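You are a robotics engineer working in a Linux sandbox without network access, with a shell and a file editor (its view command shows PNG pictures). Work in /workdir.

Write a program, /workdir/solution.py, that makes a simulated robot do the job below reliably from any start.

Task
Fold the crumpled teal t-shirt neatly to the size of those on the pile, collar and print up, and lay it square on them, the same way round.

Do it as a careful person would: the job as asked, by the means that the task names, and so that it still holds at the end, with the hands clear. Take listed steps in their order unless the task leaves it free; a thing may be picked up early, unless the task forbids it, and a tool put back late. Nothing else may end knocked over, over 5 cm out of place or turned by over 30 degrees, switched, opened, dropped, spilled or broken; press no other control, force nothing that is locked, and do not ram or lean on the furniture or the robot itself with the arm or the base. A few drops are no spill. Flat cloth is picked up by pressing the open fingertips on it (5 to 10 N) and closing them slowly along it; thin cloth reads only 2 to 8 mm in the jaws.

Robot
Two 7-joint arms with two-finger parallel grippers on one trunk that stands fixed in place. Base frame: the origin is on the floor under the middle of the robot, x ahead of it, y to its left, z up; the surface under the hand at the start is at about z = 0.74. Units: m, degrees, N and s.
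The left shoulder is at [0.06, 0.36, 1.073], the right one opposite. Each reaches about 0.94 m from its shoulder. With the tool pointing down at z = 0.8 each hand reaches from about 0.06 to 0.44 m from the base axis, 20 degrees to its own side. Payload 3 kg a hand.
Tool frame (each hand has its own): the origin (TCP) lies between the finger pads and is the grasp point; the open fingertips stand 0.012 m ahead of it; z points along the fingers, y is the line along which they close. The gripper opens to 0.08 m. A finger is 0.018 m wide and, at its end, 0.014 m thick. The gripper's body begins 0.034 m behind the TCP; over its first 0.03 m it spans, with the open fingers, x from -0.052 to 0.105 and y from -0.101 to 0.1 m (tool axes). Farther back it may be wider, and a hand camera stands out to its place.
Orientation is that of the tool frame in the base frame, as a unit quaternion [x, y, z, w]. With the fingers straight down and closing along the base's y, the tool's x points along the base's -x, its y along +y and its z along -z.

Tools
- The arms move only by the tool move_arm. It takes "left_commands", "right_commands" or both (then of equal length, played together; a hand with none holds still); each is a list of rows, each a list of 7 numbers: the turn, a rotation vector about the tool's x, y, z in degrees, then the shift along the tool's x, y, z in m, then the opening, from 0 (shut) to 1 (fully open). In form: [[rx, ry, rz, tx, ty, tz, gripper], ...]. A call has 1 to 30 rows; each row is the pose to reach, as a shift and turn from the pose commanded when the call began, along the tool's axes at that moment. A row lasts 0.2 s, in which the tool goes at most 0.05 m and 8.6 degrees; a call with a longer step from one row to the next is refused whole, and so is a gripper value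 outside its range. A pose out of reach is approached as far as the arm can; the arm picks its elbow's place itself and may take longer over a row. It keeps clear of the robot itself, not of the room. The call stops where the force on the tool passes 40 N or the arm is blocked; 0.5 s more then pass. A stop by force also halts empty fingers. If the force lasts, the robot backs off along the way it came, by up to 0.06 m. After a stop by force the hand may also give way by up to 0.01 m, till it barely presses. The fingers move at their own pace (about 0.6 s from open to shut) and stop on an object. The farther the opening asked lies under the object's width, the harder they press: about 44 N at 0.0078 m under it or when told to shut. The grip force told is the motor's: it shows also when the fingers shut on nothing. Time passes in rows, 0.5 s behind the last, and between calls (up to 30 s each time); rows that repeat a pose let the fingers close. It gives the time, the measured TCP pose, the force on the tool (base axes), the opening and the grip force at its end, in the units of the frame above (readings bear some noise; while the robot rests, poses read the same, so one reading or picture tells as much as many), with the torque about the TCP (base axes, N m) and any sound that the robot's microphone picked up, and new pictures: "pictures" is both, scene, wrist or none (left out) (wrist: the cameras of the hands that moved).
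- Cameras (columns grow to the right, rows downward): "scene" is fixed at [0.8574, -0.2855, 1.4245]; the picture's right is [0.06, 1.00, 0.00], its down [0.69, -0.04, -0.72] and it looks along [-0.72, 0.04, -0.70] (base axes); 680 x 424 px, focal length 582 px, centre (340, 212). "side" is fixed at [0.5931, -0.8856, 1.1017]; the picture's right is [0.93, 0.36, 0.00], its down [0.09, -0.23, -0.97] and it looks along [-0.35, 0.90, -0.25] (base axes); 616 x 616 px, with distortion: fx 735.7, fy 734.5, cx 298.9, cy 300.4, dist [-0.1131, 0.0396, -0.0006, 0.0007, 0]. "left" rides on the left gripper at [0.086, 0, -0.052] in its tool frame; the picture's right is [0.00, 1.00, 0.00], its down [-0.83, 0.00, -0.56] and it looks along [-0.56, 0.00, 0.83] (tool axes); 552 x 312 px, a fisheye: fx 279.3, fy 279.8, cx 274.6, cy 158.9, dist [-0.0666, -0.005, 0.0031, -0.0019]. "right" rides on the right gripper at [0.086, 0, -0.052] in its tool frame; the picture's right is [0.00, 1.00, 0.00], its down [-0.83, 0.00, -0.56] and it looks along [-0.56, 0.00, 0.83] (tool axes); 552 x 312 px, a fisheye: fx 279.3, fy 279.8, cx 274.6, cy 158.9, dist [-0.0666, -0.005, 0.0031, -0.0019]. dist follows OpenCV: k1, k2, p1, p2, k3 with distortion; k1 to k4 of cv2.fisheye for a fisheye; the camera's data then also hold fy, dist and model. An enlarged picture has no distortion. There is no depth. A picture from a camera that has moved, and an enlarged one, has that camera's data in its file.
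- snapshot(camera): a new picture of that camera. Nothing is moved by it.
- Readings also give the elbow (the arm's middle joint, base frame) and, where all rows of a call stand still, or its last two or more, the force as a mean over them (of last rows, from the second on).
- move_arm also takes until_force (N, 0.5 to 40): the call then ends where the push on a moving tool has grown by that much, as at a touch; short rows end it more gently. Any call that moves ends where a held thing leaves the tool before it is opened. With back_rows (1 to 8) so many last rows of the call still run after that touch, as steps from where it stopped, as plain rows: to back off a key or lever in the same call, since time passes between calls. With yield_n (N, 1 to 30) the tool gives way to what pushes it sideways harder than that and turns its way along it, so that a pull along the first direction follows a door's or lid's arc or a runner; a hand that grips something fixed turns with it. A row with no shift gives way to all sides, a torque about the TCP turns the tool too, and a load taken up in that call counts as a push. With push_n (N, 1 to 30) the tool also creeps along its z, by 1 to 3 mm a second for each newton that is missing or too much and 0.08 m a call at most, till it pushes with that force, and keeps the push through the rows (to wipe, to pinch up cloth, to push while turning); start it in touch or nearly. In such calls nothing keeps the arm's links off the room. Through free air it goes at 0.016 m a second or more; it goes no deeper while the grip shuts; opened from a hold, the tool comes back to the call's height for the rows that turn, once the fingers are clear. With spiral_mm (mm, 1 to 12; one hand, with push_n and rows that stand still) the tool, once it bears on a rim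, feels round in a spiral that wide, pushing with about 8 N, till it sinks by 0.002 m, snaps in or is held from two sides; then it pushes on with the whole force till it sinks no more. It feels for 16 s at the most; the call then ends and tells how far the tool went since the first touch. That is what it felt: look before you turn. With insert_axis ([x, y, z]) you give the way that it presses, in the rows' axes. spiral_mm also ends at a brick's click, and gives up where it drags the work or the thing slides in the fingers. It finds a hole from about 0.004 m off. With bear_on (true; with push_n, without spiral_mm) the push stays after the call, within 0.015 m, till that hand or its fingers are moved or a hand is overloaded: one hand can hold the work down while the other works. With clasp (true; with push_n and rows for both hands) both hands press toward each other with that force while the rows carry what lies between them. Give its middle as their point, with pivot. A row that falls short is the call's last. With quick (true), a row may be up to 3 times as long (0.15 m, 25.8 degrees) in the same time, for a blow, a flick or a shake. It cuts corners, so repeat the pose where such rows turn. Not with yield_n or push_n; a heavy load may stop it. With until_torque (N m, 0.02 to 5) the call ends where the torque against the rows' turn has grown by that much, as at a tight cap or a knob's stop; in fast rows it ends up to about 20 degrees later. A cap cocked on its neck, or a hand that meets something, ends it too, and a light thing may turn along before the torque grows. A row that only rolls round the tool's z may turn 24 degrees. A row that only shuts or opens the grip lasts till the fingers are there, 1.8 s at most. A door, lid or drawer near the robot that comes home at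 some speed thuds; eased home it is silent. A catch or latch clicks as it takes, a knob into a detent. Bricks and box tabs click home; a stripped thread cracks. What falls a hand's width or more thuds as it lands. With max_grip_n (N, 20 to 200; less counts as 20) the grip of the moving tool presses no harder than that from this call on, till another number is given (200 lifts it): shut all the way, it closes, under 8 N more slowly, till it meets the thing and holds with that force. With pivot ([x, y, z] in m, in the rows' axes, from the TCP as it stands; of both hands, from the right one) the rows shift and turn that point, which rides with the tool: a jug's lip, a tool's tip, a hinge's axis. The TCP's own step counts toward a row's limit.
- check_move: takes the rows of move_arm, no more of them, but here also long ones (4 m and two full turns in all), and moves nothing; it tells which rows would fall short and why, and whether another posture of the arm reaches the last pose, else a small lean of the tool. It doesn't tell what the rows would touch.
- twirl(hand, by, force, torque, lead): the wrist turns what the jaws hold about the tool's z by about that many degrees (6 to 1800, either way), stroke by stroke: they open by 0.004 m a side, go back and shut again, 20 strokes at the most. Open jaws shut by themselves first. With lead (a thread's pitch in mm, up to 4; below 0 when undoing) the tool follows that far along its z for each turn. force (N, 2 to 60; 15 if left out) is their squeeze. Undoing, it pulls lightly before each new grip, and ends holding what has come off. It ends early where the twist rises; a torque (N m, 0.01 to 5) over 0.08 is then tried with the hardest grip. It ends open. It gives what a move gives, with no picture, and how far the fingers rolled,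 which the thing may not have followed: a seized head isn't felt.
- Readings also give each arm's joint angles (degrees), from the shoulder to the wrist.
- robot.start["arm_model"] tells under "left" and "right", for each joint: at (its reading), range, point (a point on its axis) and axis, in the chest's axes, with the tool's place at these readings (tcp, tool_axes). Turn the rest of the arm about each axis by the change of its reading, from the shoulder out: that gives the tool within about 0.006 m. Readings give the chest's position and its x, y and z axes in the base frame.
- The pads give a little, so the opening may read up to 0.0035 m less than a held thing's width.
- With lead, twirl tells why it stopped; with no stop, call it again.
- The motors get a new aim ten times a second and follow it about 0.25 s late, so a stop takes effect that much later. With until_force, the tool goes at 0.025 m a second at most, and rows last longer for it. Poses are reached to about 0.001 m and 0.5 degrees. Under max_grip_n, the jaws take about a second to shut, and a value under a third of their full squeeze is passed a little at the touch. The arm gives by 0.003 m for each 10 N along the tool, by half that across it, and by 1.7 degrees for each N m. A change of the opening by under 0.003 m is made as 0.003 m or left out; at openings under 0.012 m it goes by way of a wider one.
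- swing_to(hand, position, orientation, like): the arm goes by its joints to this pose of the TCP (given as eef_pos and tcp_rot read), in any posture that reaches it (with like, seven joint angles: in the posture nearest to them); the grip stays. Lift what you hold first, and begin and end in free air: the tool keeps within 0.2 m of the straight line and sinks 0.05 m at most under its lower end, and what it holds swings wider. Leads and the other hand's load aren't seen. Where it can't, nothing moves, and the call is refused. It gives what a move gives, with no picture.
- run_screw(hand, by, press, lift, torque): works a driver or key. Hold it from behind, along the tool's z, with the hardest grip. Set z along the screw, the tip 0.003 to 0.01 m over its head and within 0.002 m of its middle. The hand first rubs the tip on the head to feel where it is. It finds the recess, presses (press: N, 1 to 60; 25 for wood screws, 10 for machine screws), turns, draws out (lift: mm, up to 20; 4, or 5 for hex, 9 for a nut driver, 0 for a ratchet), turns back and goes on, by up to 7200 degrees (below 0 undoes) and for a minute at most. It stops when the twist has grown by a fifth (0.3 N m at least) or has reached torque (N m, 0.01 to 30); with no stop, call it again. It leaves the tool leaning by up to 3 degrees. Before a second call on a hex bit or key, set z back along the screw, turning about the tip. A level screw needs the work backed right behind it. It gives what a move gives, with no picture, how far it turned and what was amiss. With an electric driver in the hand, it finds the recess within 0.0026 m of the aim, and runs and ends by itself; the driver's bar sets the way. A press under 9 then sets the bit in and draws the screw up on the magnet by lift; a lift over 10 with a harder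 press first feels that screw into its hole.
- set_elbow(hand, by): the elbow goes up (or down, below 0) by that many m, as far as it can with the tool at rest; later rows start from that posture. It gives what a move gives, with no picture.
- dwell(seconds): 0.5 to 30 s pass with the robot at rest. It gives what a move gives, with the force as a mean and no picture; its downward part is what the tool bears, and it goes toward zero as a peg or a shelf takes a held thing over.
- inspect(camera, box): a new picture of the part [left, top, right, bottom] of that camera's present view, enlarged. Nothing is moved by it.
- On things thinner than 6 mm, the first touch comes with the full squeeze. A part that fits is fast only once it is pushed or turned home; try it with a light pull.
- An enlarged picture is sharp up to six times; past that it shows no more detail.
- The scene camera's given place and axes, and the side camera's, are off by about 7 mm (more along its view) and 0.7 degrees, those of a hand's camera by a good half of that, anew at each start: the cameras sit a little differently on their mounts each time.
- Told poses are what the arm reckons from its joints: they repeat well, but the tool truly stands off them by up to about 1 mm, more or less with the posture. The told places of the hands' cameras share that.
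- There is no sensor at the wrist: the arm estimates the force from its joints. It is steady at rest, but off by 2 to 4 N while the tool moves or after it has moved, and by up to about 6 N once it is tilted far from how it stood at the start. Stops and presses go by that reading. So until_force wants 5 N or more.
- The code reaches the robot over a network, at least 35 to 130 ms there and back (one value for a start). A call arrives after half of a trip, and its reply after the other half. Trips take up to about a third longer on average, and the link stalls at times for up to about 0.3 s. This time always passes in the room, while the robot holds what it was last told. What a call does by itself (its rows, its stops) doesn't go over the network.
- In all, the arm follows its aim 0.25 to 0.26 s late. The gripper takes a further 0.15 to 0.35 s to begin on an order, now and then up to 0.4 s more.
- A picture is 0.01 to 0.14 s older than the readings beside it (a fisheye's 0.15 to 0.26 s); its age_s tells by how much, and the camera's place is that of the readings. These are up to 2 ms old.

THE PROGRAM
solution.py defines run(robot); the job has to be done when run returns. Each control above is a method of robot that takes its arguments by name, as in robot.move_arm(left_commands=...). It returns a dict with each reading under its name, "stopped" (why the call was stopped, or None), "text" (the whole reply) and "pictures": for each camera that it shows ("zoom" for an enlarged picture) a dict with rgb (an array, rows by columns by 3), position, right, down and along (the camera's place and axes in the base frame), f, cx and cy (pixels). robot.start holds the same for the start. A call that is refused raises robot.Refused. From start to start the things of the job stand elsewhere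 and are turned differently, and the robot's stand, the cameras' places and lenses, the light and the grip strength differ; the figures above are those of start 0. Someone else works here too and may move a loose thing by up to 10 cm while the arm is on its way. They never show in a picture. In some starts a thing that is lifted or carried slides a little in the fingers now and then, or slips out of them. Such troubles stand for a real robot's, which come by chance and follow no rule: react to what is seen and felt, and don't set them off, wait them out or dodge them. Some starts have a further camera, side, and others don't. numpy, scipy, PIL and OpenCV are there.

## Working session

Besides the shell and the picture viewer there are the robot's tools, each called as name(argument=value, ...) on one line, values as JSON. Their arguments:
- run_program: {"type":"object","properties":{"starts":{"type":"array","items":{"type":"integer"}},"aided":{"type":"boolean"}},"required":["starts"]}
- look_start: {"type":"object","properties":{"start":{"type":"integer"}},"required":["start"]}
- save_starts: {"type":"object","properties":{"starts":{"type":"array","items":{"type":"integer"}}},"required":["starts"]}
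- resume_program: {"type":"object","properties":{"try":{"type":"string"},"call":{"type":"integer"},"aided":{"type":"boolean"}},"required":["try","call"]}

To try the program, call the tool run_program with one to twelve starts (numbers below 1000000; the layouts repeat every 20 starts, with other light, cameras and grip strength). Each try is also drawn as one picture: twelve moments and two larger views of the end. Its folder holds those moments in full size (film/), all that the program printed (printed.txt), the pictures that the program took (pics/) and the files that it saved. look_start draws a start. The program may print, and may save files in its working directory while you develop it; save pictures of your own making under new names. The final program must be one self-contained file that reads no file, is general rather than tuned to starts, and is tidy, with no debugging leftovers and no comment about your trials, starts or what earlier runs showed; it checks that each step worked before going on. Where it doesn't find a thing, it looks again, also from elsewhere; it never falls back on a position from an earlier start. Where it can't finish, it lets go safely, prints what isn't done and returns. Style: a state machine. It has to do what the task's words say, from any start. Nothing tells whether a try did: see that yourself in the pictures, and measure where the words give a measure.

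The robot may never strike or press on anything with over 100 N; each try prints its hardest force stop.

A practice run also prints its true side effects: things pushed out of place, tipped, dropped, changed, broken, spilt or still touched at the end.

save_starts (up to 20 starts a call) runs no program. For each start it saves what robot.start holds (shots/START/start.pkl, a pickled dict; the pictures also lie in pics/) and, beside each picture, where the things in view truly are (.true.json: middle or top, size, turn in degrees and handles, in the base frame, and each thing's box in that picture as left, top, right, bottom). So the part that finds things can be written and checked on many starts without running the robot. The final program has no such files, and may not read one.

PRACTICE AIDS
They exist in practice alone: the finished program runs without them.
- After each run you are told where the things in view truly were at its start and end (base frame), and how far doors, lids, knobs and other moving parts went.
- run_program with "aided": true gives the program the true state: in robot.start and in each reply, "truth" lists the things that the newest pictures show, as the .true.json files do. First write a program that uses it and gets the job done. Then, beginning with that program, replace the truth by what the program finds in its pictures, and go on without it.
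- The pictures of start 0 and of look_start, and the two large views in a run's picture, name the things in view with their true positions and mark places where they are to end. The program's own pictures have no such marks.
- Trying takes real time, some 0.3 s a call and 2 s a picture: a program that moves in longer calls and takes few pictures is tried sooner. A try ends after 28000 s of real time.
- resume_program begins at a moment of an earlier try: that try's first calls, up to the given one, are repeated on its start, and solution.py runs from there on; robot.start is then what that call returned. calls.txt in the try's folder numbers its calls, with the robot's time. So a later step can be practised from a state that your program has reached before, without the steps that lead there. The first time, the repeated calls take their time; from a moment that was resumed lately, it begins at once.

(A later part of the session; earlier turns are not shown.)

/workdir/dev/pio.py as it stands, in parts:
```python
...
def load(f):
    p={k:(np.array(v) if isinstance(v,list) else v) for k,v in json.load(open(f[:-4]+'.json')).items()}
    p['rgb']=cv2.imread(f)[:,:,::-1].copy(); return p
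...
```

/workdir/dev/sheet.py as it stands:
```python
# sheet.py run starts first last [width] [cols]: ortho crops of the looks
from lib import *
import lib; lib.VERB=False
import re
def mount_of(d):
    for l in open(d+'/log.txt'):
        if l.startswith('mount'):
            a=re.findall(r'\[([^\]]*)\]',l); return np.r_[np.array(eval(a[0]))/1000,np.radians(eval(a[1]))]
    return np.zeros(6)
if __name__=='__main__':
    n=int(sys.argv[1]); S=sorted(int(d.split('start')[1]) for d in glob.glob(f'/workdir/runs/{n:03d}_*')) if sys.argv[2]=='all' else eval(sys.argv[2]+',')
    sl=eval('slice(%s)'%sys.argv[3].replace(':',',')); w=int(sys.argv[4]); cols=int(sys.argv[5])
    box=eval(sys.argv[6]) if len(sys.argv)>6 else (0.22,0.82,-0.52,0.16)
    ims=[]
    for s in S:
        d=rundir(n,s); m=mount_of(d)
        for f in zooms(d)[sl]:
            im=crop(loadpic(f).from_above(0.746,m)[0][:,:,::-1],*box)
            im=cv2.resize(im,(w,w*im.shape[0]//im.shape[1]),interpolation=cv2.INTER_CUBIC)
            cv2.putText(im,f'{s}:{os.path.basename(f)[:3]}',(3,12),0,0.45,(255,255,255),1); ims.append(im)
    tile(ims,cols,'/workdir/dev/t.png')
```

```bash
cd /workdir; cat src/p2.py src/p3.py
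```

```text
# ---------------------------------------------------------------- seeing

PIXEL = 0.002
ORIGIN = np.array([0.15, -1.10])
GRID = np.stack(np.meshgrid(ORIGIN[0] + PIXEL * np.arange(460), ORIGIN[1] + PIXEL * np.arange(700), indexing="ij"), -1)
TUB_RIM = TABLE + 0.07
PILE_TOP = TABLE + 0.048
WIDE, NARROW = [96, 5, 456, 305], [116, 5, 436, 285]


def cell(xy):
    """Row and column of a place in the maps."""
    return (np.asarray(xy, float) - ORIGIN) / PIXEL


def sample(field, xy, order=1):
    rc = np.moveaxis(cell(xy), -1, 0)
    return ndimage.map_coordinates(field, rc.reshape(2, -1), order=order, mode="nearest").reshape(rc.shape[1:])


def disc(radius):
    size = 2 * int(round(radius / PIXEL)) + 1
    return cv2.getStructuringElement(cv2.MORPH_ELLIPSE, (size, size))


def opened(mask, radius):
    return cv2.morphologyEx(mask.astype(np.uint8), cv2.MORPH_OPEN, disc(radius)) > 0


def closed(mask, radius):
    return cv2.morphologyEx(mask.astype(np.uint8), cv2.MORPH_CLOSE, disc(radius)) > 0


def grown(mask, radius):
    return cv2.dilate(mask.astype(np.uint8), disc(radius)) > 0


def area(mask):
    return np.count_nonzero(mask) * PIXEL ** 2


def blobs(mask, least):
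    """The connected parts of at least that area, the largest first."""
    count, labels, stats, _ = cv2.connectedComponentsWithStats(mask.astype(np.uint8))
    order = sorted(range(1, count), key=lambda k: -stats[k, cv2.CC_STAT_AREA])
    return [labels == k for k in order if stats[k, cv2.CC_STAT_AREA] * PIXEL ** 2 >= least]


def outline(mask):
    contours, _ = cv2.findContours(mask.astype(np.uint8), cv2.RETR_EXTERNAL, cv2.CHAIN_APPROX_NONE)
    return ORIGIN + PIXEL * max(contours, key=len)[:, 0, ::-1]


def box_around(mask):
    """Centre, heading of the long side (within 90 degrees of x), length and width of the least box."""
    centre, (a, b), angle = cv2.minAreaRect((1000 * outline(mask)).astype(np.float32))
    return np.array(centre) / 1000, wrap(angle if a > b else angle + 90, 180), max(a, b) / 1000, min(a, b) / 1000


def inside_box(centre, angle, length, width):
    return np.all(abs(turned(GRID - centre, -angle)) < (length / 2, width / 2), -1)


def nearest(points, xy):
    return points[np.argmin(np.linalg.norm(points - xy, axis=-1))]


def diameter(points):
    hull = cv2.convexHull(points.astype(np.float32))[:, 0].astype(float)
    distances = np.linalg.norm(hull[:, None] - hull[None], axis=-1)
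    i, j = np.unravel_index(distances.argmax(), distances.shape)
    return hull[i], hull[j]


class Picture:
    """An enlarged picture of the right hand's camera; mount is the camera's shift and turn on the hand."""

    def __init__(self, data, hand_rot):
        self.data = data
        self.told_axes = np.array([data["right"], data["down"], data["along"]], float)
        self.hand = hand_rot

    def camera(self, mount):
        position = np.asarray(self.data["position"]) + self.hand.apply(mount[:3])
        return position, Rot.from_rotvec(self.hand.apply(mount[3:])).apply(self.told_axes)

    def pixels(self, xy, z, mount):
        position, axes = self.camera(mount)
        rays = np.concatenate([xy - position[:2], np.full(xy.shape[:-1] + (1,), z - position[2])], -1) @ axes.T
        return self.data["f"] * rays[..., :2] / np.maximum(rays[..., 2:], 1e-3) + (self.data["cx"], self.data["cy"])

    def places(self, pixels, z, mount):
        position, axes = self.camera(mount)
        rays = np.c_[(pixels - (self.data["cx"], self.data["cy"])) / self.data["f"], np.ones(len(pixels))] @ axes
        return position[:2] + rays[:, :2] * ((z - position[2]) / rays[:, 2:])

    def from_above(self, z, mount):
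        """The picture as a map of the plane at height z, and where that plane is in view."""
        uv = self.pixels(GRID, z, mount).astype(np.float32)
        rgb = cv2.remap(self.data["rgb"], uv[..., 0], uv[..., 1], cv2.INTER_LINEAR)
        position = self.camera(mount)[0]
        rays = np.dstack([GRID - position[:2], np.full(GRID.shape[:2], z - position[2])]) @ self.hand.as_matrix()
        past_fingers = np.arctan2(-rays[..., 0], rays[..., 2]) < np.radians(48.5)
        inside = np.all((uv > 1) & (uv < np.array(self.data["rgb"].shape[1::-1]) - 2), -1)
        return rgb, inside & past_fingers


def texture(rgb):
    grey = np.log(rgb.astype(np.float32).mean(-1) + 8)
    return cv2.GaussianBlur(grey, (0, 0), 1.0) - cv2.GaussianBlur(grey, (0, 0), 8.0)


def calibrate(pictures):
    """The camera's true mount: the one with which the table top looks the same from all sides."""
    mount = np.zeros(6)
    spread = np.array([0.005] * 3 + [np.radians(0.5)] * 3)
    for _ in range(3):
        maps = [p.from_above(TABLE + 0.001, mount) for p in pictures]
        greys = [np.clip(128 + 700 * texture(rgb), 0, 255).astype(np.uint8) for rgb, _ in maps]
        matches = []
        for k in range(1, len(pictures)):
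            shared = ~grown(~(maps[0][1] & maps[k][1]), 0.03)
            here = cv2.goodFeaturesToTrack(greys[0], 500, 0.003, 14, mask=shared.astype(np.uint8))
            if here is None:
                continue
            there, found, _ = cv2.calcOpticalFlowPyrLK(greys[0], greys[k], here, None, winSize=(35, 35), maxLevel=2)
            again, _, _ = cv2.calcOpticalFlowPyrLK(greys[k], greys[0], there, None, winSize=(35, 35), maxLevel=2)
            good = (found[:, 0] > 0) & (np.linalg.norm(again - here, axis=-1)[:, 0] < 0.5)
            matches.append((k, *(pictures[i].pixels(ORIGIN + PIXEL * p[good, 0, ::-1], TABLE + 0.001, mount)
                                 for i, p in ((0, here), (k, there)))))

        def misfit(scaled):
            gaps = [pictures[0].places(a, TABLE + 0.001, scaled * spread)
                    - pictures[k].places(b, TABLE + 0.001, scaled * spread) for k, a, b in matches]
            return np.concatenate([g.ravel() / 0.001 for g in gaps] + [scaled] * 2)

        scaled = mount / spread
        for tolerance in (20, 8, 4, 2, 1, 1):
            gaps = misfit(scaled)
            slopes = np.stack([(misfit(scaled + step) - gaps) / 0.01 for step in 0.01 * np.eye(6)], -1)
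            weights = 1 / np.hypot(1, gaps / tolerance)
            weights[-12:] = 1
            scaled -= np.linalg.lstsq(slopes * weights[:, None], gaps * weights, rcond=None)[0]
        mount = scaled * spread
    log("mount", mount[:3] * 1000, np.degrees(mount[3:]), [len(m[1]) for m in matches], float(np.mean(abs(misfit(scaled)) < 1.5)))  #D
    return mount


def channels(rgb):
    return np.moveaxis(cv2.GaussianBlur(rgb.astype(np.float32), (0, 0), 0.7) + 1, -1, 0)


def greenish(rgb):
    """Where the picture is green or teal, and how blue it is there."""
    r, g, b = channels(rgb)
    return (g > 1.15 * r) & (g > 14), (b - r) / np.maximum(g - r, 1)


def teal_threshold(rgb, seen):
    """The blueness that parts the teal cloth from the green mat."""
    green, blueness = greenish(rgb)
    values = np.clip(blueness[opened(green & seen, 0.006)], -0.3, 1.3)
    threshold = 0.6
    for _ in range(5):
        low, high = values[values < threshold], values[values >= threshold]
        if min(len(low), len(high)) < 500:
            break
        threshold = 0.45 * np.median(low) + 0.55 * np.median(high)
    return threshold


def print_on(rgb, mask):
    """The white and yellow of the print on a piece of cloth."""
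    r, g, b = channels(rgb)
    cloth = np.median(r[mask] / g[mask])
    return mask & (r / g > 0.45 * cloth + 0.52) & (g > np.median(g[mask])) & (g > 0.62 * r)


def find_tub(rgb, seen):
    """Box around the pale tub, in a map at the height of its rim. Glare on the wood is pale too,
    but only the tub has a sharp outline all round."""
    r, g, b = channels(rgb)
    paleness = np.where(g < 1.1 * r, b / r, 0)
    slope = ndimage.maximum_filter(ndimage.gaussian_gradient_magnitude(paleness, 1.0), 5)
    best, sharpest = None, 0.02
    for threshold in np.arange(0.5, 0.86, 0.04):
        pale = ndimage.binary_fill_holes(opened(seen & (paleness > threshold), 0.002))
        for blob in blobs(opened(pale, 0.02), 0.025):
            box = box_around(blob)
            if 0.14 < box[3] < 0.30 and box[2] < 0.38 and area(blob) > 0.85 * box[2] * box[3]:
                sharpness = np.percentile(sample(slope, outline(blob)), 30) + 0.01 * area(blob) / (box[2] * box[3])
                if sharpness > sharpest:
                    best, sharpest = box, sharpness
    return best


class View:
    """What a picture shows of the table."""

    def __init__(self, picture, mount, threshold):
        self.picture, self.mount, self.threshold = picture, mount, threshold

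    def cloth(self, z, ignore=False):
        """The map at height z, where it is in view, and the pieces of teal cloth in it, print included."""
        rgb, seen = self.picture.from_above(z, self.mount)
        green, blueness = greenish(rgb)
        teal = opened(seen & green & (blueness > self.threshold) & np.logical_not(ignore), 0.002)
        return rgb, seen, blobs(ndimage.binary_fill_holes(closed(teal, 0.002)), 0.008)

    def tub(self):
        return find_tub(*self.picture.from_above(TUB_RIM, self.mount))


def relief(views, places, levels):
    """The heights, out of these levels, at which two views of these places look most alike."""
    def smooth(field):
        return cv2.GaussianBlur(field, (0, 0), 5.0)

    textures, likeness = [texture(view.picture.data["rgb"]) for view in views], []
    for z in levels:
        a, b = (cv2.remap(grain, view.picture.pixels(places, z, view.mount).astype(np.float32), None, cv2.INTER_LINEAR)
                for grain, view in zip(textures, views))
        likeness.append(smooth(a * b) / np.sqrt(smooth(a * a) * smooth(b * b) + 1e-12))
    return levels[np.argmax(likeness, 0)]


# ---------------------------------------------------------------- the shirt's pattern

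# Points of the flat shirt: distance from the hem, and from the middle line towards one side.
HEM_CORNER, SLEEVE_TIP, SHOULDER_SEAM = (0.0, 0.16), (0.33, 0.243), (0.392, 0.126)
NECK_POINT, DAISY = (0.438, 0.052), (0.308, 0.0)
HALF_PATTERN = np.array([HEM_CORNER, (0.258, 0.159), (0.252, 0.197), SLEEVE_TIP, (0.364, 0.185), SHOULDER_SEAM,
                         (0.424, 0.066), NECK_POINT, (0.426, 0.0)])
PATTERN = np.concatenate([HALF_PATTERN, HALF_PATTERN[-2::-1] * (1, -1)])
MIDDLE = np.array([0.22, 0.0])


def densified(polygon, step):
    return np.concatenate([np.linspace(a, b, max(1, round(np.linalg.norm(b - a) / step)), endpoint=False)
                           for a, b in zip(polygon, np.roll(polygon, -1, 0))])


EDGE = densified(PATTERN, 0.008)
PATTERN_AREA = cv2.contourArea(PATTERN.astype(np.float32))


def painted(polygon, coarse=1):
    canvas = np.zeros((GRID.shape[0] // coarse, GRID.shape[1] // coarse), np.uint8)
    return cv2.fillPoly(canvas, [np.round(cell(polygon)[:, ::-1] / coarse * 16).astype(np.int32)], 1, shift=4)


class Shape:
    """The pattern as it lies on the table: x, y and heading of its middle, its stretch in length and
    width and, if it is folded once, the heading of the fold's normal and its distance from the middle."""

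    def __init__(self, values):
        self.values = np.array(values, float)
        self.centre, self.angle, self.stretch = self.values[:2], wrap(self.values[2]), self.values[3:5]
        self.flat = len(values) == 5
        self.match = 0.0

    def unfolded(self, points):
        return self.centre + turned((np.asarray(points) - MIDDLE) * self.stretch, self.angle)

    def beyond_fold(self, xy):
        if self.flat:
            return np.full(np.shape(xy)[:-1], -1.0)
        return (xy - self.centre) @ direction(self.values[5]) - self.values[6]

    def place(self, points):
        xy = self.unfolded(points)
        if self.flat:
            return xy
        return xy - 2 * np.maximum(self.beyond_fold(xy), 0)[..., None] * direction(self.values[5])

    def layers(self, coarse=1):
        xy = self.unfolded(EDGE)
        if self.flat:
            return [painted(xy, coarse)]
        beyond, normal = self.beyond_fold(xy)[:, None], direction(self.values[5])
        return [painted(xy - np.maximum(beyond, 0) * normal, coarse),
                painted(xy - (beyond + np.maximum(beyond, 0)) * normal, coarse)]

    def overlap(self, mask, coarse):
        layers = self.layers(coarse)
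        cover = layers[0] | layers[-1]
        return cv2.countNonZero(cover & mask) / cv2.countNonZero(cover | mask)

    def corner(self, edge, point, outward, inset):
        """A place just inside the silhouette's corner at that point of the pattern, and its outward heading."""
        expected = self.place(point)
        out = unit(self.place(point + 0.001 * np.asarray(outward)) - expected)
        distance = np.linalg.norm(edge - expected, axis=1)
        near = edge[distance < max(0.045, distance.min() + 0.025)]
        reach = near @ out
        return near[reach > reach.max() - 0.003].mean(0) - inset * out, heading(out)

    def single(self, point, margin):
        """Whether no other layer of the shirt comes that near to this point of the pattern."""
        if self.flat:
            return True
        other = self.layers()[int(self.beyond_fold(self.unfolded(point)) < 0)]
        return not sample(grown(other, margin), self.place(point), 0)

    def wearers_left(self, white):
        """The side (1 or -1) of the pattern that is the wearer's left, or None if the print can't tell."""
        spots = DAISY + np.array([r * direction(a) for r in (0.015, 0.026) for a in range(0, 360, 30)])
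        xy = self.unfolded(spots)
        layers = self.layers()
        for index in range(len(layers)):
            clear = (self.beyond_fold(xy) > 0) == index
            if not self.flat:
                clear &= ~sample(grown(layers[1 - index], 0.008), self.place(spots), 0)
            if clear.mean() > 0.2:
                front_up = sample(grown(white, 0.012), self.place(spots)[clear], 0).mean() > 0.3
                return (-1 if front_up else 1) * (-1 if index else 1)
        return None


def coarse_mask(mask, coarse):
    return np.ascontiguousarray(mask[::coarse, ::coarse]).astype(np.uint8)


def refine_shape(mask, start):
    """The shape near the given one that covers the silhouette best."""
    small = coarse_mask(mask, 2)
    steps = np.array([0.015, 0.015, 6, 0.03, 0.03, 4, 0.015])[:len(start)]

    def cost(values):
        return -Shape(values).overlap(small, 2) + 1.5 * np.sum((values[3:5] - 1) ** 2)

    best = np.array(start, float)
    for size in (1.0, 0.5):
        best = optimize.minimize(cost, best, method="Nelder-Mead", options={
            "initial_simplex": np.vstack([best, best + size * np.diag(steps)]), "maxfev": 220}).x
    shape = Shape(best)
    shape.match = -cost(best)
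    return shape


def fit_shape(mask):
    """The flat or once folded pattern that best explains a silhouette."""
    small = coarse_mask(mask, 4)
    centre = GRID[mask].mean(0)

    def best_of(starts, count):
        chosen = []
        for start in sorted(starts, key=lambda s: -Shape(s).overlap(small, 4)):
            if len(chosen) < count and all(abs(wrap(start[2] - c[2])) > 25 or start[5:6] != c[5:6] for c in chosen):
                chosen.append(start)
        return max((refine_shape(mask, start) for start in chosen), key=lambda shape: shape.match)

    flat = best_of([[*centre, angle, 1, 1] for angle in range(0, 360, 8)], 3)
    if flat.match > 0.94:
        return flat
    edge = outline(mask)
    hull = cv2.approxPolyDP(cv2.convexHull(edge.astype(np.float32)), 0.02, True)[:, 0].astype(float)
    sides = sorted(zip(hull, np.roll(hull, -1, 0)), key=lambda side: -np.linalg.norm(side[0] - side[1]))
    starts = []
    for a, b in sides[:3]:
        along = unit(b - a)
        normal = turned(along, 90) * np.sign(turned(along, 90) @ (a - centre))
        rim = np.percentile(edge @ normal, 85)
        for angle in range(0, 360, 9):
            for depth in np.arange(0, 0.18, 0.015):
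                middle = (centre @ along) * along + (rim - depth) * normal
                starts.append([*middle, angle, 1, 1, heading(normal), depth])
    folded = best_of(starts, 10)
    return folded if folded.match > flat.match + 0.035 else flat



class Packet:
    """A folded shirt seen from above: the middle and size of its outline and the heading of its collar,
    which lies opposite the print."""

    def __init__(self, mask, white):
        self.centre, angle, a, b = box_around(mask)
        self.edge = outline(mask)
        self.print_up = area(white) > 0.0015
        self.print_at = GRID[white].mean(0) if self.print_up else self.centre
        opposite = heading(self.centre - self.print_at) if self.print_up else angle
        quarters = round(wrap(opposite - angle) / 90)
        self.angle = wrap(angle + 90 * quarters)
        self.size = np.array((b, a) if quarters % 2 else (a, b))
        self.fill = area(mask) / (a * b)
        self.top = self.peak = None
        self.bulge = max(self.bulge_of_side(side) for side in (1, -1))

    def local(self, xy):
        """Places in the packet's own axes: towards the collar, and to the left of that."""
        return turned(xy - self.centre, -self.angle)

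    def bulge_of_side(self, side):
        """How far anything sticks out of the straight line of a long side."""
        along, out = (self.local(self.edge) * (1, side)).T
        stations = np.linspace(-0.38, 0.3, 25) * self.size[0]
        profile = np.array([out[abs(along - s) < 0.004].max(initial=0) for s in stations])
        lines = np.linspace(-0.08, 0.08, 9)[:, None] * stations
        return np.min(np.max(profile - lines, 1) - np.percentile(profile - lines, 20, axis=1))

    def measure_height(self, views, levels):
        steps = np.arange(-0.12, 0.12, PIXEL)
        local = np.stack(np.meshgrid(steps, steps, indexing="ij"), -1)
        heights = relief(views, self.centre + turned(local, self.angle), levels)
        self.top, self.peak = np.percentile(heights[np.all(abs(local) < self.size / 2 - 0.028, -1)], (50, 97))

    def __repr__(self): return f"c{self.centre.round(3).tolist()} a{self.angle:.1f} {self.size[0]:.3f}x{self.size[1]:.3f} fill{self.fill:.2f} print{self.local(self.print_at).round(3).tolist()} b{1e3*self.bulge:.0f} h{self.top or 0:.3f},{self.peak or 0:.3f}"  #D
```

```bash
cd /workdir/dev; cat lib.py fin.py tw.py pk.py summ.py ed.py lg.sh pick.py; ls ../runs | tail -20
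```

```text
import sys, os, json, glob, numpy as np, cv2
sys.path.insert(0,'/workdir/dev')
from tile import tile
_cwd=os.getcwd(); os.chdir('/tmp')
exec(''.join(open(f).read() for f in sorted(glob.glob('/workdir/src/p*.py'))))
os.chdir(_cwd)
def log(*a):
    if VERB: print(*[np.round(v,3).tolist() if isinstance(v,(np.ndarray,float)) else v for v in a])
VERB=True
def loadpic(f):
    p={k:(np.array(v) if isinstance(v,list) else v) for k,v in json.load(open(f[:-4]+'.json')).items()}
    p['rgb']=cv2.imread(f)[:,:,::-1].copy()
    yaw=heading(p['right'])-90
    return Picture(p,tool(yaw,-28))
def zooms(run): return sorted(glob.glob(run+'/pics/*zoom.png'))
def rundir(n,s): return f'/workdir/runs/{n:03d}_start{s}'
def px(xy): return tuple(int(round(v)) for v in cell(xy)[::-1])
def crop(im,x0,x1,y0,y1):
    a,b=cell([x0,y0]).astype(int),cell([x1,y1]).astype(int); return np.ascontiguousarray(im[a[0]:b[0],a[1]:b[1]])
# fin.py runs(comma) [w] [cols]: end views and true end measures
from lib import *
import lib; lib.VERB=False
from sheet import mount_of
import re
w=int(sys.argv[2]) if len(sys.argv)>2 else 300; cols=int(sys.argv[3]) if len(sys.argv)>3 else 4; what=sys.argv[4] if len(sys.argv)>4 else 'pt12'
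ims=[]
def ortho(f,m,c,a,z,txt):
    P=loadpic(f); s=np.linspace(-0.15,0.15,w); g=c+turned(np.stack(np.meshgrid(-s,-s,indexing='ij'),-1),a)
    uv=P.pixels(g,z,m).astype(np.float32); im=cv2.remap(P.data['rgb'][:,:,::-1],uv[...,0],uv[...,1],cv2.INTER_CUBIC).copy()
    k=w/0.3; cv2.rectangle(im,(int(w/2-k*0.088),int(w/2-k*0.107)),(int(w/2+k*0.088),int(w/2+k*0.107)),(255,255,255),1)
    cv2.putText(im,txt,(3,12),0,0.42,(255,255,255),1); return im
def pose(l):
    g=re.search(r'c(\[.*?\]) a(\S+)',l); return np.array(eval(g[1])),float(g[2])
for n in sys.argv[1].split(','):
  for d in sorted(glob.glob(f'/workdir/runs/{int(n):03d}_*'),key=lambda d:int(d.split('start')[1])):
    m=mount_of(d); s=d.split('start')[1]; Z=zooms(d); k=-1; T=None; pk=pl=pile=None; TP=[]
    for l in open(d+'/log.txt'):
        if '] inspect' in l: k+=1
        if l.startswith('truth {'): T=json.loads(l[6:])
        if l.startswith('pile '): pile=pose(l)
        if l.startswith('truthpile') and '0.777]' in l: TP.append(np.array(eval(l[10:l.index(']')+1]))[:2])
        if l.startswith('packet '): pk=(k,pose(l),T,l.strip())
        if l.startswith('placed '): pl=(k,T,l.strip())
    if not pl: print(n,s,'not placed'); continue
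    def loc(T,c,a):
        if not T: return ''
        f=lambda p:(1000*turned(np.array(p)[...,:2]-c,-a)).round().astype(int).tolist()
        return f"mid{f(T['centre'])} neck{f(T['neck'])} hem{f(T['own_corners'][:2])} corners{f(T['corners'])} top{T['top_z']}"
    print(f'{n}/{s}',pk[3][7:],'\n   before',loc(pk[2],*pk[1]),'\n   after ',loc(pl[1],*pile),'pile',*[(1000*turned(t-pile[0],-pile[1])).round().astype(int).tolist() for t in TP[:1]+TP[-1:]])
    if 'p' in what: ims.append(ortho(Z[pk[0]],m,*pk[1],0.765,f'{n}/{s} packet'))
    if 't' in what: ims.append(ortho(Z[pl[0]],m,*pile,0.808,f'{n}/{s} placed'))
    for j in (1,2):
        if str(j) in what and pl[0]+j<len(Z): ims.append(cv2.resize(cv2.imread(Z[pl[0]+j]),(w,w),interpolation=cv2.INTER_AREA))
tile(ims,cols,'/workdir/dev/t.png')
# tw.py runs: one line per tow
import sys,glob,re
for n in sys.argv[1].split(','):
  for d in sorted(glob.glob(f'/workdir/runs/{int(n):03d}_*'),key=lambda d:int(d.split('start')[1])):
    on=False
    for l in open(d+'/log.txt'):
        if l.startswith('packet '): pk=re.search(r'(\d\.\d+x\S+)',l)[1]
        if l.startswith('tow '): on=True; o=[]; c=None
        elif on and 'move_arm' in l:
            g=re.search(r'\[(\d+)\].*r:\[.*, (\S+)\] F\[.*, (\S+)\] w(\S+)',l); c=c or int(g[1])-2
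            o.append((float(g[2]),int(g[3]),float(g[4])))
        elif on and l.startswith(('==','SETB')):
            on=False; k=next(i for i,v in enumerate(o) if v[2]<20)
            print(f"\n{n}/{d.split('start')[1]}@{c} {pk} press z{1e3*o[k-1][0]:.0f} F{o[k-1][1]-o[0][1]} shut z{1e3*o[k][0]:.0f} F{o[k][1]} w",[v[2] for v in o[k:] if v[2]<20],end=' ')
        if l.startswith('beyond'): print(l.strip(),end='')
print()
# pk.py runs: re-measure packets and heaps offline
from lib import *
import lib; lib.VERB=False
from sheet import mount_of
import re
for n in sys.argv[1].split(','):
  for d in sorted(glob.glob(f'/workdir/runs/{int(n):03d}_*'),key=lambda d:int(d.split('start')[1])):
    m=mount_of(d); s=d.split('start')[1]; Z=zooms(d); k=-1; thr=teal_threshold(*loadpic(Z[0]).from_above(TABLE,np.zeros(6))); o=[]
    for l in open(d+'/log.txt'):
        if '] inspect' in l: k+=1
        if l.startswith(('packet ','placed ','pile0 ')):
            c=np.array(eval(re.search(r'c(\[.*?\])',l)[1])); z={'pac':TABLE+0.033,'pla':PILE_TOP+0.03,'pil':PILE_TOP}[l[:3]]
            M=[];W=[]
            for f in Z[k-1:k+1]:
                rgb,_,p=View(loadpic(f),m,thr).cloth(z-0.01); M.append(min(p,key=lambda q:np.linalg.norm(GRID[q].mean(0)-c))); W.append(print_on(rgb,M[-1]))
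            p=Packet(M[0]&M[1],W[0]|W[1]); o.append(f"{l[:6]} {1e3*p.bulge_of_side(1):.0f},{1e3*p.bulge_of_side(-1):.0f}")
    print(n,s,' | '.join(o))
import sys,glob,re
n=int(sys.argv[1]); pat=sys.argv[2] if len(sys.argv)>2 else 'XXX'
for d in sorted(glob.glob(f'/workdir/runs/{n:03d}_*'),key=lambda d:int(d.split('start')[1])):
    o=[]; call=0
    for l in open(d+'/log.txt'):
        l=l.rstrip(); m=re.match(r'\s+\[(\d+)\]',l)
        if m: call=m.group(1)
        if l.startswith('lay '): o.append(l.split()[1])
        elif l.startswith('== ') and l[3:] not in('assess','lay','survey','park_tub'): o.append(l[3:]+'@'+str(call))
        elif l.startswith('variant'): o.append('v'+l[8:])
        elif l.startswith(('SETB','Trace')): o.append('!'+l[8:50]+'@'+str(call))
        elif 'stopped' in l: o.append('<'+re.sub(r'.*stopped in row \d+ ','',l)[:45]+'>')
        elif re.match(pat,l): o.append('{'+l+'}')
    print(d.split('start')[1]+':',' '.join(o))
def edit(p,*pairs):
    p='/workdir/src/'+p; s=open(p).read()
    for a,b in pairs:
        assert s.count(a)==1,(p,s.count(a),a)
        s=s.replace(a,b)
    open(p,'w').write(s)
def between(p,a,b,new):
    p='/workdir/src/'+p; s=open(p).read(); i=s.index(a); j=s.index(b,i+1) if b else len(s)
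    open(p,'w').write(s[:i]+new+s[j:])
#!/bin/bash
# lg.sh run [regex]: log without plain calls
for d in /workdir/runs/$(printf %03d $1)_*; do echo "## $(basename $d)"; grep -vE '^truth|^mount|^== (assess|lay)|^assess' $d/log.txt | awk '/^   \[/{ if ($0 ~ /stopped|refus/) print; last=$1; next} {print last, $0}' | grep -E "${2:-.}" | cut -c1-200; done
# pick.py run regex(before|after state) w cols [box]: looks that follow given log lines
from lib import *
import lib; lib.VERB=False
from sheet import mount_of
import re
def looks(d):
    """[(file, last step before, first step after)]"""
    Z=zooms(d); out=[]; last=''; k=0
    for l in open(d+'/log.txt'):
        step=l.split()[1] if l.startswith('lay ') else l[3:].strip() if l.startswith('== ') and l[3:].strip() not in('assess','lay') else None
        if l.startswith('SETB'): step='SETBACK'
        if step:
            if out and out[-1][2] is None: out[-1][2]=step
            if not l.startswith('== ') or step=='streak': last=step
            if l.startswith('== '): cur=step
        if l.startswith(('fold ','half ','tow ')): last=cur
        if '] inspect' in l:
            if k<len(Z): out.append([Z[k],last,None])
            k+=1
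    return out
if __name__=='__main__':
    n=int(sys.argv[1]); w=int(sys.argv[3]); cols=int(sys.argv[4]); box=eval(sys.argv[5]) if len(sys.argv)>5 else (0.25,0.82,-0.46,0.10)
    z=float(sys.argv[6]) if len(sys.argv)>6 else 0.746
    ims=[]
    for d in sorted(glob.glob(f'/workdir/runs/{n:03d}_*'),key=lambda d:int(d.split('start')[1])):
        m=mount_of(d); s=d.split('start')[1]
        for f,a,b in looks(d):
            if re.search(sys.argv[2],f'{s}:{a}>{b}'):
                P=loadpic(f); q=(box[3]-box[2])/w
                g=np.stack(np.meshgrid(np.arange(box[0],box[1],q),np.arange(box[2],box[3],q),indexing='ij'),-1)
                uv=P.pixels(g,z,m).astype(np.float32); im=cv2.remap(P.data['rgb'][:,:,::-1],uv[...,0],uv[...,1],cv2.INTER_CUBIC).copy()
                cv2.putText(im,f'{s}:{os.path.basename(f)[:3]} {a}>{b}',(3,12),0,0.42,(255,255,255),1); ims.append(im)
    tile(ims[:int(os.environ.get('N',48))],cols,'/workdir/dev/t.png')
039_start5
039_start6
039_start7
039_start8
039_start9
040_start8
041_start10
041_start11
041_start12
041_start13
041_start14
041_start16
041_start17
041_start18
041_start21
041_start27
041_start28
041_start39
042_start14
043_start14
```

```bash
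cd /workdir/dev; python3 fin.py 43 400 4; python3 tw.py 39,41,43; cat ../runs/043_start14/log.txt | grep -v truth | cut -c1-200 | head -60
```

```text
43/14 c[0.539, -0.091] a-173.1 0.229x0.172 fill0.91 print[-0.029, -0.002] b6 h0.759,0.765 
   before mid[-14, -1] neck[109, -12] hem[[69, 12], [51, -52]] corners[[92, -96], [104, 84], [-111, 88], [-115, -87]] top0.779 
   after  mid[-17, 5] neck[99, -2] hem[[67, 39], [39, -43]] corners[[-94, -97], [109, -55], [90, 103], [-122, 74]] top0.838 pile [3, -3] [3, -3]

39/0@409 0.218x0.177 press z758 F5 shut z760 F8 w [4.8, 4.4, 4.4, 4.4] beyond [0.007, 0.011] [0.012, -0.0]
39/1@223 0.222x0.185 press z760 F8 shut z760 F8 w [0.0] 
39/1@247 0.222x0.177 press z760 F6 shut z761 F5 w [3.7, 3.5] 
39/1@422 0.216x0.189 press z761 F7 shut z762 F10 w [4.8, 4.6] 
39/2@215 0.222x0.180 press z761 F6 shut z762 F6 w [2.4, 2.4, 2.1, 2.1] beyond [0.01, 0.024] [0.006, 0.026]
39/3@323 0.218x0.184 press z760 F6 shut z762 F10 w [5.9, 5.1, 5.1, 5.1] beyond [0.006, 0.008] [0.005, -0.002]
39/4@165 0.232x0.188 press z762 F7 shut z764 F7 w [3.4, 3.1, 3.1, 3.1] beyond [0.013, 0.067] [0.002, 0.012]
39/5@290 0.213x0.186 press z758 F4 shut z759 F6 w [4.5, 4.3, 4.3, 4.3] beyond [-0.006, 0.018] [0.008, 0.007]
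39/6@177 0.208x0.180 press z759 F5 shut z760 F8 w [4.9, 4.6, 4.2, 4.2] beyond [-0.002, 0.018] [0.009, -0.008]
39/7@271 0.216x0.188 press z759 F5 shut z760 F8 w [5.7, 4.8] 
39/9@309 0.220x0.178 press z758 F5 shut z760 F8 w [5.3, 5.0, 5.0, 5.0] beyond [-0.003, 0.008] [0.017, 0.004]
39/15@201 0.223x0.196 press z758 F5 shut z759 F7 w [5.8, 5.5, 5.5, 5.2] beyond [0.002, 0.016] [0.015, -0.004]
39/19@239 0.221x0.198 press z759 F6 shut z760 F8 w [4.6, 4.0, 4.0, 4.0] 
41/10@216 0.222x0.184 press z759 F7 shut z761 F8 w [3.7, 3.4, 3.1, 3.1] beyond [0.01, 0.013] [0.005, -0.003]
41/11@202 0.233x0.190 press z758 F5 shut z759 F6 w [5.9, 5.6, 5.6, 5.6] beyond [0.01, 0.011] [0.016, 0.002]
41/13@182 0.218x0.185 press z759 F7 shut z760 F10 w [6.2, 5.7, 5.4, 5.4] beyond [0.001, 0.012] [0.005, -0.001]
41/14@202 0.228x0.172 press z762 F11 shut z762 F14 w [3.6, 3.6, 3.6, 3.6] beyond [0.001, 0.074] [0.003, -0.007]
41/16@182 0.217x0.183 press z759 F8 shut z760 F9 w [3.3] 
41/16@206 0.219x0.180 press z760 F6 shut z760 F7 w [3.0] 
41/16@415 0.222x0.185 press z762 F11 shut z763 F13 w [3.6, 3.3, 3.3, 3.3] beyond [0.01, 0.058] [0.006, 0.005]
41/17@282 0.225x0.184 press z760 F7 shut z761 F11 w [3.6, 3.3, 3.3, 3.3] beyond [0.009, 0.048] [0.004, 0.009]
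41/17@528 0.219x0.181 press z758 F5 shut z759 F7 w [3.6, 3.3, 3.3, 3.3] beyond [0.012, 0.042] [0.004, 0.009]
41/18@182 0.221x0.188 press z760 F9 shut z760 F9 w [4.8, 4.4, 4.4, 4.4] beyond [0.008, 0.018] [-0.002, -0.003]
41/18@612 0.215x0.185 press z758 F5 shut z759 F9 w [4.1, 4.1, 4.1, 4.1] beyond [-0.005, 0.009] [0.014, -0.009]
41/27@385 0.224x0.192 press z760 F7 shut z761 F9 w [3.9, 3.5, 3.4, 3.4] beyond [0.008, 0.016] [0.018, -0.002]
41/28@232 0.226x0.179 press z758 F9 shut z760 F12 w [4.8, 4.6, 4.6, 4.6] beyond [0.003, 0.011] [0.026, -0.015]
41/28@527 0.222x0.178 press z759 F9 shut z760 F10 w [4.7, 4.3, 4.3, 4.2] beyond [-0.002, 0.016] [0.011, -0.003]
41/39@232 0.222x0.182 press z758 F6 shut z759 F6 w [3.9, 3.6, 3.6, 3.6] beyond [0.014, 0.045] [0.002, 0.0]
43/14@202 0.229x0.172 press z759 F5 shut z760 F6 w [4.6, 4.0, 4.0] beyond [0.011, 0.016] [0.001, -0.006]
mount [-14.97, -1.634, 12.386] [0.651, 0.313, -0.221]
== check_packet
   [186] move_arm 2s t=383.5  l:[0.415, 0.076, 0.91] F[-1, -1, 0] w28.1 r:[0.414, -0.162, 0.91] F[3, -1, -1] w28.1
   [187] swing_to 2s t=385.9  l:[0.32, 0.42, 1.12] F[-2, 0, 1] w28.1
   [188] swing_to 2s t=389.5  r:[0.456, -0.673, 1.184] F[2, -1, 0] w28.1
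   [189] dwell 1s t=390.6 
   [190] inspect 1s t=390.6 
   [191] swing_to 1s t=392.1  r:[0.43, -0.831, 1.183] F[2, 0, 0] w28.1
   [192] dwell 1s t=393.3 
   [193] inspect 1s t=393.3 
   [194] swing_to 2s t=397.2  r:[0.429, -0.106, 1.284] F[3, 3, -2] w28.1
   [195] dwell 1s t=398.3 
   [196] inspect 1s t=398.3 
   [197] swing_to 1s t=400.0  r:[0.475, -0.182, 1.184] F[1, 0, -1] w28.1
   [198] dwell 1s t=401.1 
   [199] inspect 1s t=401.1 
   [200] swing_to 1s t=402.9  r:[0.46, -0.023, 1.183] F[2, 0, -1] w28.1
   [201] dwell 1s t=404.0 
   [202] inspect 1s t=404.0 
pile c[0.487, -0.796] a-11.1 0.211x0.174 fill0.93 print[-0.033, 0.001] b2 h0.772,0.776
packet c[0.539, -0.091] a-173.1 0.229x0.172 fill0.91 print[-0.029, -0.002] b6 h0.759,0.765
== tow
tow [0.59, -0.01] -122.41 -133.48
   [203] swing_to 2s t=406.5  r:[0.59, -0.01, 0.91] F[3, 1, -2] w28.1
   [204] move_arm 2s t=407.9  r:[0.59, -0.01, 0.787] F[3, 0, 0] w43.9
   [205] move_arm 5s t=409.1  r:[0.59, -0.01, 0.766] F[2, 1, 0] w43.9
   [206] move_arm 4s t=410.0  r:[0.59, -0.01, 0.762] F[0, 1, 0] w43.9
   [207] move_arm 4s t=410.8  r:[0.591, -0.01, 0.76] F[0, 2, 2] w43.9
   [208] move_arm 5s t=411.6  r:[0.591, -0.01, 0.759] F[-1, 0, 5] w44.2
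   [209] move_arm 11s t=413.3  r:[0.592, -0.01, 0.76] F[0, -1, 6] w4.6
   [210] move_arm 40s t=420.1  r:[0.662, -0.407, 0.777] F[0, 1, -1] w4.0
   [211] move_arm 42s t=426.5  r:[0.416, -0.854, 0.827] F[2, 0, 0] w4.0
   [212] move_arm 9s t=428.2  r:[0.416, -0.854, 0.826] F[2, 0, 0] w47.9
== check_pile
   [213] move_arm 3s t=429.2  r:[0.415, -0.854, 0.908] F[2, 0, -3] w47.9
   [214] swing_to 2s t=431.8  r:[0.458, -0.673, 1.184] F[3, -1, -1] w47.9
   [215] dwell 1s t=432.9 
   [216] inspect 1s t=432.9 
   [217] swing_to 1s t=434.4  r:[0.428, -0.83, 1.184] F[3, 1, -1] w47.9
   [218] dwell 1s t=435.5 
   [219] inspect 1s t=435.5 
placed c[0.485, -0.786] a-4.8 0.215x0.189 fill0.86 print[-0.029, -0.011] b15 h0.808,0.824
   [220] swing_to 4s t=442.9  r:[0.488, -0.567, 0.954] F[2, 1, 0] w47.9
   [221] dwell 1s t=444.1 
   [222] inspect 2s t=444.1 
closeup failed swing_to was refused: it found no way there; nothing moved
beyond [0.011, 0.016] [0.001, -0.006]
== return_tub
```

View /workdir/dev/t.png

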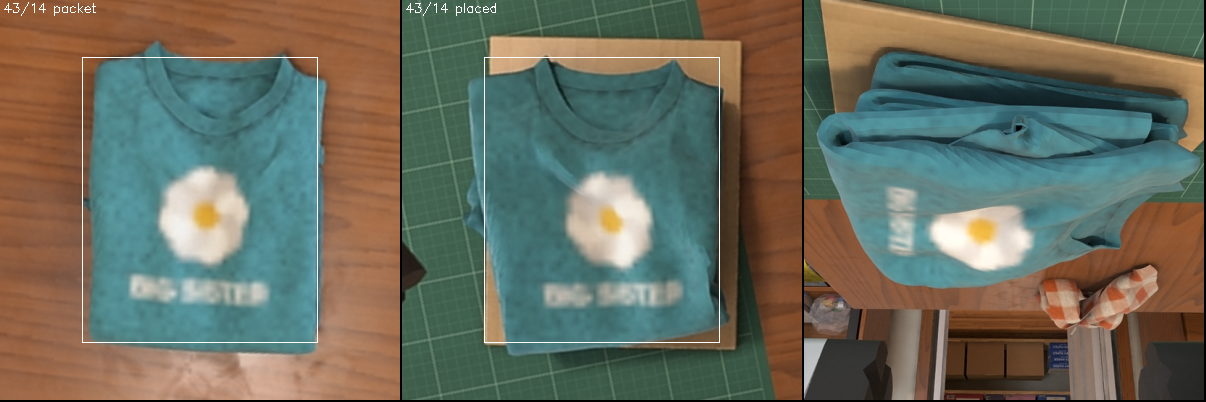

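```bash
cd /workdir; ls shots | head -30; ls shots/0 shots/0/pics 2>/dev/null; python3 - <<'E'
import json,glob
for s in range(20):
    seen={}
    for f in glob.glob(f'/workdir/shots/{s}/**/*.true.json',recursive=True):
        d=json.load(open(f)); d=d if isinstance(d,list) else d.get('things',d)
        for t in d:
            k=(t['name'],tuple(round(v,2) for v in t.get('centre',t.get('top',[0,0,0]))))
            seen[k]=t
    print(s,' | '.join(f"{k[0][:12]} {k[1][0]},{k[1][1]} {t.get('yaw','')}" for k,t in sorted(seen.items()) if not(k[0].startswith('folded') and k[1][2]<0.77)))
E
```

```text
0
1
10
11
12
13
14
15
16
17
18
19
2
3
4
5
6
7
8
9
shots/0:
pics
start.pkl

shots/0/pics:
000_left.json
000_left.png
000_left.true.json
000_right.json
000_right.png
000_right.true.json
000_scene.json
000_scene.png
000_scene.true.json
000_side.json
000_side.png
000_side.true.json
0 teal t-shirt 0.45,-0.36  | washing tub 0.59,-0.02 17.0
1 folded t-shi 0.42,-0.77 -86.0 | pile board 0.42,-0.76 -87.0 | teal t-shirt 0.45,-0.36  | washing tub 0.61,-0.01 -6.0
2 folded t-shi 0.46,-0.68 -91.0 | pile board 0.47,-0.67 -92.0 | teal t-shirt 0.45,-0.26  | washing tub 0.64,0.08 -14.0
3 folded t-shi 0.47,-0.76 -114.0 | pile board 0.48,-0.76 -115.0 | teal t-shirt 0.5,-0.36  | washing tub 0.67,-0.02 6.0
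4 folded t-shi 0.47,-0.75 -96.0 | teal t-shirt 0.45,-0.36  | washing tub 0.63,-0.03 18.0
5 folded t-shi 0.55,-0.81 -90.0 | teal t-shirt 0.5,-0.41 
6 teal t-shirt 0.55,-0.41  | washing tub 0.74,-0.05 -9.0
7 folded t-shi 0.52,-0.7 -80.0 | pile board 0.52,-0.69 -82.0 | teal t-shirt 0.5,-0.31  | washing tub 0.65,0.05 -9.0
8 folded t-shi 0.48,-0.7 -58.0 | pile board 0.48,-0.7 -60.0 | teal t-shirt 0.45,-0.29  | washing tub 0.61,0.03 -6.0
9 folded t-shi 0.5,-0.74 -67.0 | pile board 0.51,-0.73 -68.0 | teal t-shirt 0.45,-0.31  | washing tub 0.62,0.02 17.0
10 folded t-shi 0.47,-0.77 -75.0 | pile board 0.47,-0.76 -76.0 | teal t-shirt 0.45,-0.36  | washing tub 0.58,0.01 4.0
11 folded t-shi 0.5,-0.73 -88.0 | pile board 0.51,-0.73 -89.0 | teal t-shirt 0.45,-0.31  | washing tub 0.67,0.04 4.0
12 teal t-shirt 0.5,-0.39  | washing tub 0.65,-0.06 -6.0
13 teal t-shirt 0.45,-0.39  | washing tub 0.67,-0.05 8.0
14 teal t-shirt 0.45,-0.39  | washing tub 0.62,-0.07 -12.0
15 folded t-shi 0.46,-0.7 -111.0 | pile board 0.47,-0.7 -112.0 | teal t-shirt 0.45,-0.31  | washing tub 0.61,0.03 -4.0
16 folded t-shi 0.47,-0.71 -86.0 | pile board 0.47,-0.7 -87.0 | teal t-shirt 0.45,-0.29  | washing tub 0.59,0.04 10.0
17 folded t-shi 0.46,-0.77 -83.0 | pile board 0.46,-0.77 -84.0 | teal t-shirt 0.45,-0.36  | washing tub 0.65,-0.01 6.0
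18 folded t-shi 0.46,-0.75 -93.0 | pile board 0.47,-0.74 -94.0 | teal t-shirt 0.45,-0.34  | washing tub 0.63,-0.0 10.0
19 teal t-shirt 0.5,-0.44  | washing tub 0.67,-0.12 9.0
```

```bash
cd /workdir; for d in runs/039_* runs/041_*; do echo -n "$(basename $d) "; grep -m1 '^pile0' $d/log.txt | cut -c1-60; done; cat runs/041_start14/printed.txt | head; ls runs/041_start14 runs/041_start14/film
```

```text
039_start0 pile0 c[0.484, -0.781] a2.3 0.215x0.177 fill0.93 print[-0.03
039_start1 pile0 c[0.413, -0.766] a4.9 0.215x0.179 fill0.93 print[-0.03
039_start15 pile0 c[0.461, -0.697] a-21.8 0.216x0.180 fill0.92 print[-0.
039_start19 pile0 c[0.505, -0.881] a3.5 0.216x0.179 fill0.93 print[-0.03
039_start2 pile0 c[0.458, -0.674] a0.0 0.216x0.176 fill0.94 print[-0.03
039_start3 pile0 c[0.47, -0.757] a-22.8 0.217x0.178 fill0.92 print[-0.0
039_start4 pile0 c[0.469, -0.75] a-5.9 0.216x0.178 fill0.92 print[-0.03
039_start5 pile0 c[0.55, -0.808] a0.0 0.216x0.176 fill0.93 print[-0.036
039_start6 pile0 c[0.594, -0.82] a0.0 0.216x0.176 fill0.94 print[-0.037
039_start7 pile0 c[0.515, -0.696] a9.7 0.217x0.179 fill0.93 print[-0.03
039_start8 pile0 c[0.476, -0.704] a33.0 0.214x0.176 fill0.93 print[-0.0
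039_start9 pile0 c[0.501, -0.736] a24.4 0.217x0.178 fill0.93 print[-0.0
041_start10 pile0 c[0.462, -0.768] a14.9 0.216x0.178 fill0.93 print[-0.0
041_start11 pile0 c[0.495, -0.734] a2.4 0.215x0.179 fill0.93 print[-0.03
041_start12 pile0 c[0.437, -0.833] a7.3 0.215x0.178 fill0.93 print[-0.03
041_start13 pile0 c[0.477, -0.833] a11.3 0.217x0.177 fill0.93 print[-0.0
041_start14 pile0 c[0.488, -0.797] a-9.5 0.212x0.172 fill0.93 print[-0.0
041_start16 pile0 c[0.463, -0.707] a3.6 0.216x0.179 fill0.92 print[-0.03
041_start17 pile0 c[0.456, -0.773] a8.1 0.217x0.177 fill0.92 print[-0.03
041_start18 pile0 c[0.458, -0.748] a-1.8 0.217x0.178 fill0.93 print[-0.0
041_start21 pile0 c[0.412, -0.767] a3.7 0.216x0.179 fill0.92 print[-0.03
041_start27 pile0 c[0.516, -0.694] a9.5 0.216x0.180 fill0.93 print[-0.03
041_start28 pile0 c[0.475, -0.705] a33.0 0.217x0.177 fill0.92 print[-0.0
041_start39 pile0 c[0.505, -0.879] a3.6 0.216x0.178 fill0.93 print[-0.03
runs/041_start14:
calls.txt
film
film.png
log.txt
pics
printed.txt
solution.py
states.pkl

runs/041_start14/film:
00_0s.png
01_37s.png
02_89s.png
03_131s.png
04_184s.png
05_297s.png
06_411s.png
07_629s.png
08_736s.png
09_863s.png
10_1065s.png
11_1244s.png
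```

```bash
cd /workdir/dev; python3 fin.py 41 250 6 t
```

```text
41/10 c[0.537, -0.091] a-179.2 0.222x0.184 fill0.90 print[-0.031, 0.003] b4 h0.769,0.781 
   before mid[-13, 5] neck[104, 10] hem[[59, 29], [61, -40]] corners[[103, -64], [97, 90], [-112, 96], [-108, -86]] top0.785 
   after  mid[-13, 5] neck[80, 14] hem[[60, 35], [53, -42]] corners[[-115, 90], [-99, -93], [58, -84], [89, 105]] top0.835 pile [4, -1] [4, -4]
41/11 c[0.543, -0.122] a-174.0 0.233x0.190 fill0.88 print[-0.021, 0.007] b5 h0.765,0.777 
   before mid[-14, -3] neck[107, 1] hem[[57, 17], [37, -45]] corners[[93, -95], [103, 72], [-107, 95], [-116, -101]] top0.779 
   after  mid[-9, -2] neck[108, 6] hem[[61, 24], [44, -46]] corners[[-111, 88], [-81, -105], [95, -90], [102, 85]] top0.835 pile [6, -1] [6, -3]
41 12 not placed
41/13 c[0.526, -0.115] a167.3 0.218x0.185 fill0.91 print[-0.032, 0.006] b3 h0.765,0.779 
   before mid[-14, 4] neck[99, 9] hem[[15, 19], [51, -51]] corners[[90, 93], [-104, 94], [-107, -90], [103, -75]] top0.781 
   after  mid[-12, 5] neck[100, 6] hem[[18, 26], [51, -46]] corners[[-107, 93], [-91, -92], [86, -84], [83, 102]] top0.834 pile [3, -1] [4, -8]
41/14 c[0.541, -0.091] a-173.1 0.228x0.172 fill0.92 print[-0.028, -0.002] b6 h0.759,0.765 
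   before mid[-12, -2] neck[111, -12] hem[[71, 12], [53, -52]] corners[[94, -96], [106, 84], [-109, 88], [-113, -87]] top0.779 
   after  mid[-11, 59] neck[84, 4] hem[[26, 187], [74, 91]] corners[[-123, 89], [54, -91], [94, 125], [-37, 225]] top0.835 pile [1, -2] [1, -2]
41/16 c[0.541, -0.089] a-174.7 0.222x0.185 fill0.92 print[-0.023, 0.004] b2 h0.767,0.775 
   before mid[-8, -3] neck[110, -3] hem[[59, 11], [59, -47]] corners[[96, -95], [108, 76], [-102, 100], [-107, -94]] top0.784 
   after  mid[-16, 61] neck[86, 29] hem[[3, 178], [89, 98]] corners[[-138, 94], [18, -91], [98, 112], [-53, 222]] top0.827 pile [2, -2] [2, -2]
41/17 c[0.546, -0.094] a-178.2 0.219x0.181 fill0.90 print[-0.033, 0.009] b2 h0.769,0.787 
   before mid[-8, 4] neck[99, 19] hem[[69, 27], [72, -43]] corners[[108, -68], [93, 92], [-110, 91], [-97, -93]] top0.79 
   after  mid[-13, 60] neck[92, 42] hem[[12, 180], [78, 91]] corners[[-134, 80], [20, -81], [106, 116], [-38, 218]] top0.824 pile [2, 1] [2, 1]
41/18 c[0.535, -0.108] a-177.6 0.215x0.185 fill0.91 print[-0.026, -0.002] b4 h0.767,0.775 
   before mid[-8, 0] neck[97, -1] hem[[72, 20], [56, -16]] corners[[103, -92], [99, 87], [-102, 93], [-105, -95]] top0.78 
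   after  mid[-6, -1] neck[67, 2] hem[[78, 24], [61, -22]] corners[[-102, 89], [-93, -100], [50, -96], [105, 80]] top0.838 pile [4, 5] [4, -2]
41 21 not placed
41/27 c[0.537, -0.098] a178.8 0.224x0.192 fill0.90 print[-0.037, -0.001] b3 h0.765,0.775 
   before mid[-13, 2] neck[105, -11] hem[[54, 28], [43, -51]] corners[[102, 75], [-100, 102], [-111, -83], [96, -82]] top0.779 
   after  mid[-1, 7] neck[94, -15] hem[[67, 40], [56, -49]] corners[[-85, 111], [-98, -76], [83, -88], [120, 76]] top0.833 pile [2, -1] [2, -6]
41/28 c[0.531, -0.115] a176.0 0.222x0.178 fill0.91 print[-0.03, 0.003] b3 h0.769,0.781 
   before mid[-16, 4] neck[100, -2] hem[[64, 30], [60, -37]] corners[[100, 79], [-112, 92], [-114, -89], [101, -74]] top0.784 
   after  mid[-11, 8] neck[71, 3] hem[[72, 45], [57, -36]] corners[[-106, 94], [-91, -90], [71, -81], [103, 86]] top0.838 pile [3, -2] [2, -2]
41/39 c[0.548, -0.107] a-175.8 0.222x0.182 fill0.92 print[-0.034, -0.0] b3 h0.769,0.783 
   before mid[-14, 3] neck[101, 5] hem[[68, 21], [68, -24]] corners[[98, -81], [91, 85], [-109, 94], [-108, -90]] top0.788 
   after  mid[-16, 54] neck[88, 16] hem[[18, 177], [82, 105]] corners[[-134, 83], [61, -97], [102, 130], [-45, 218]] top0.831 pile [2, -2] [2, -2]
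```

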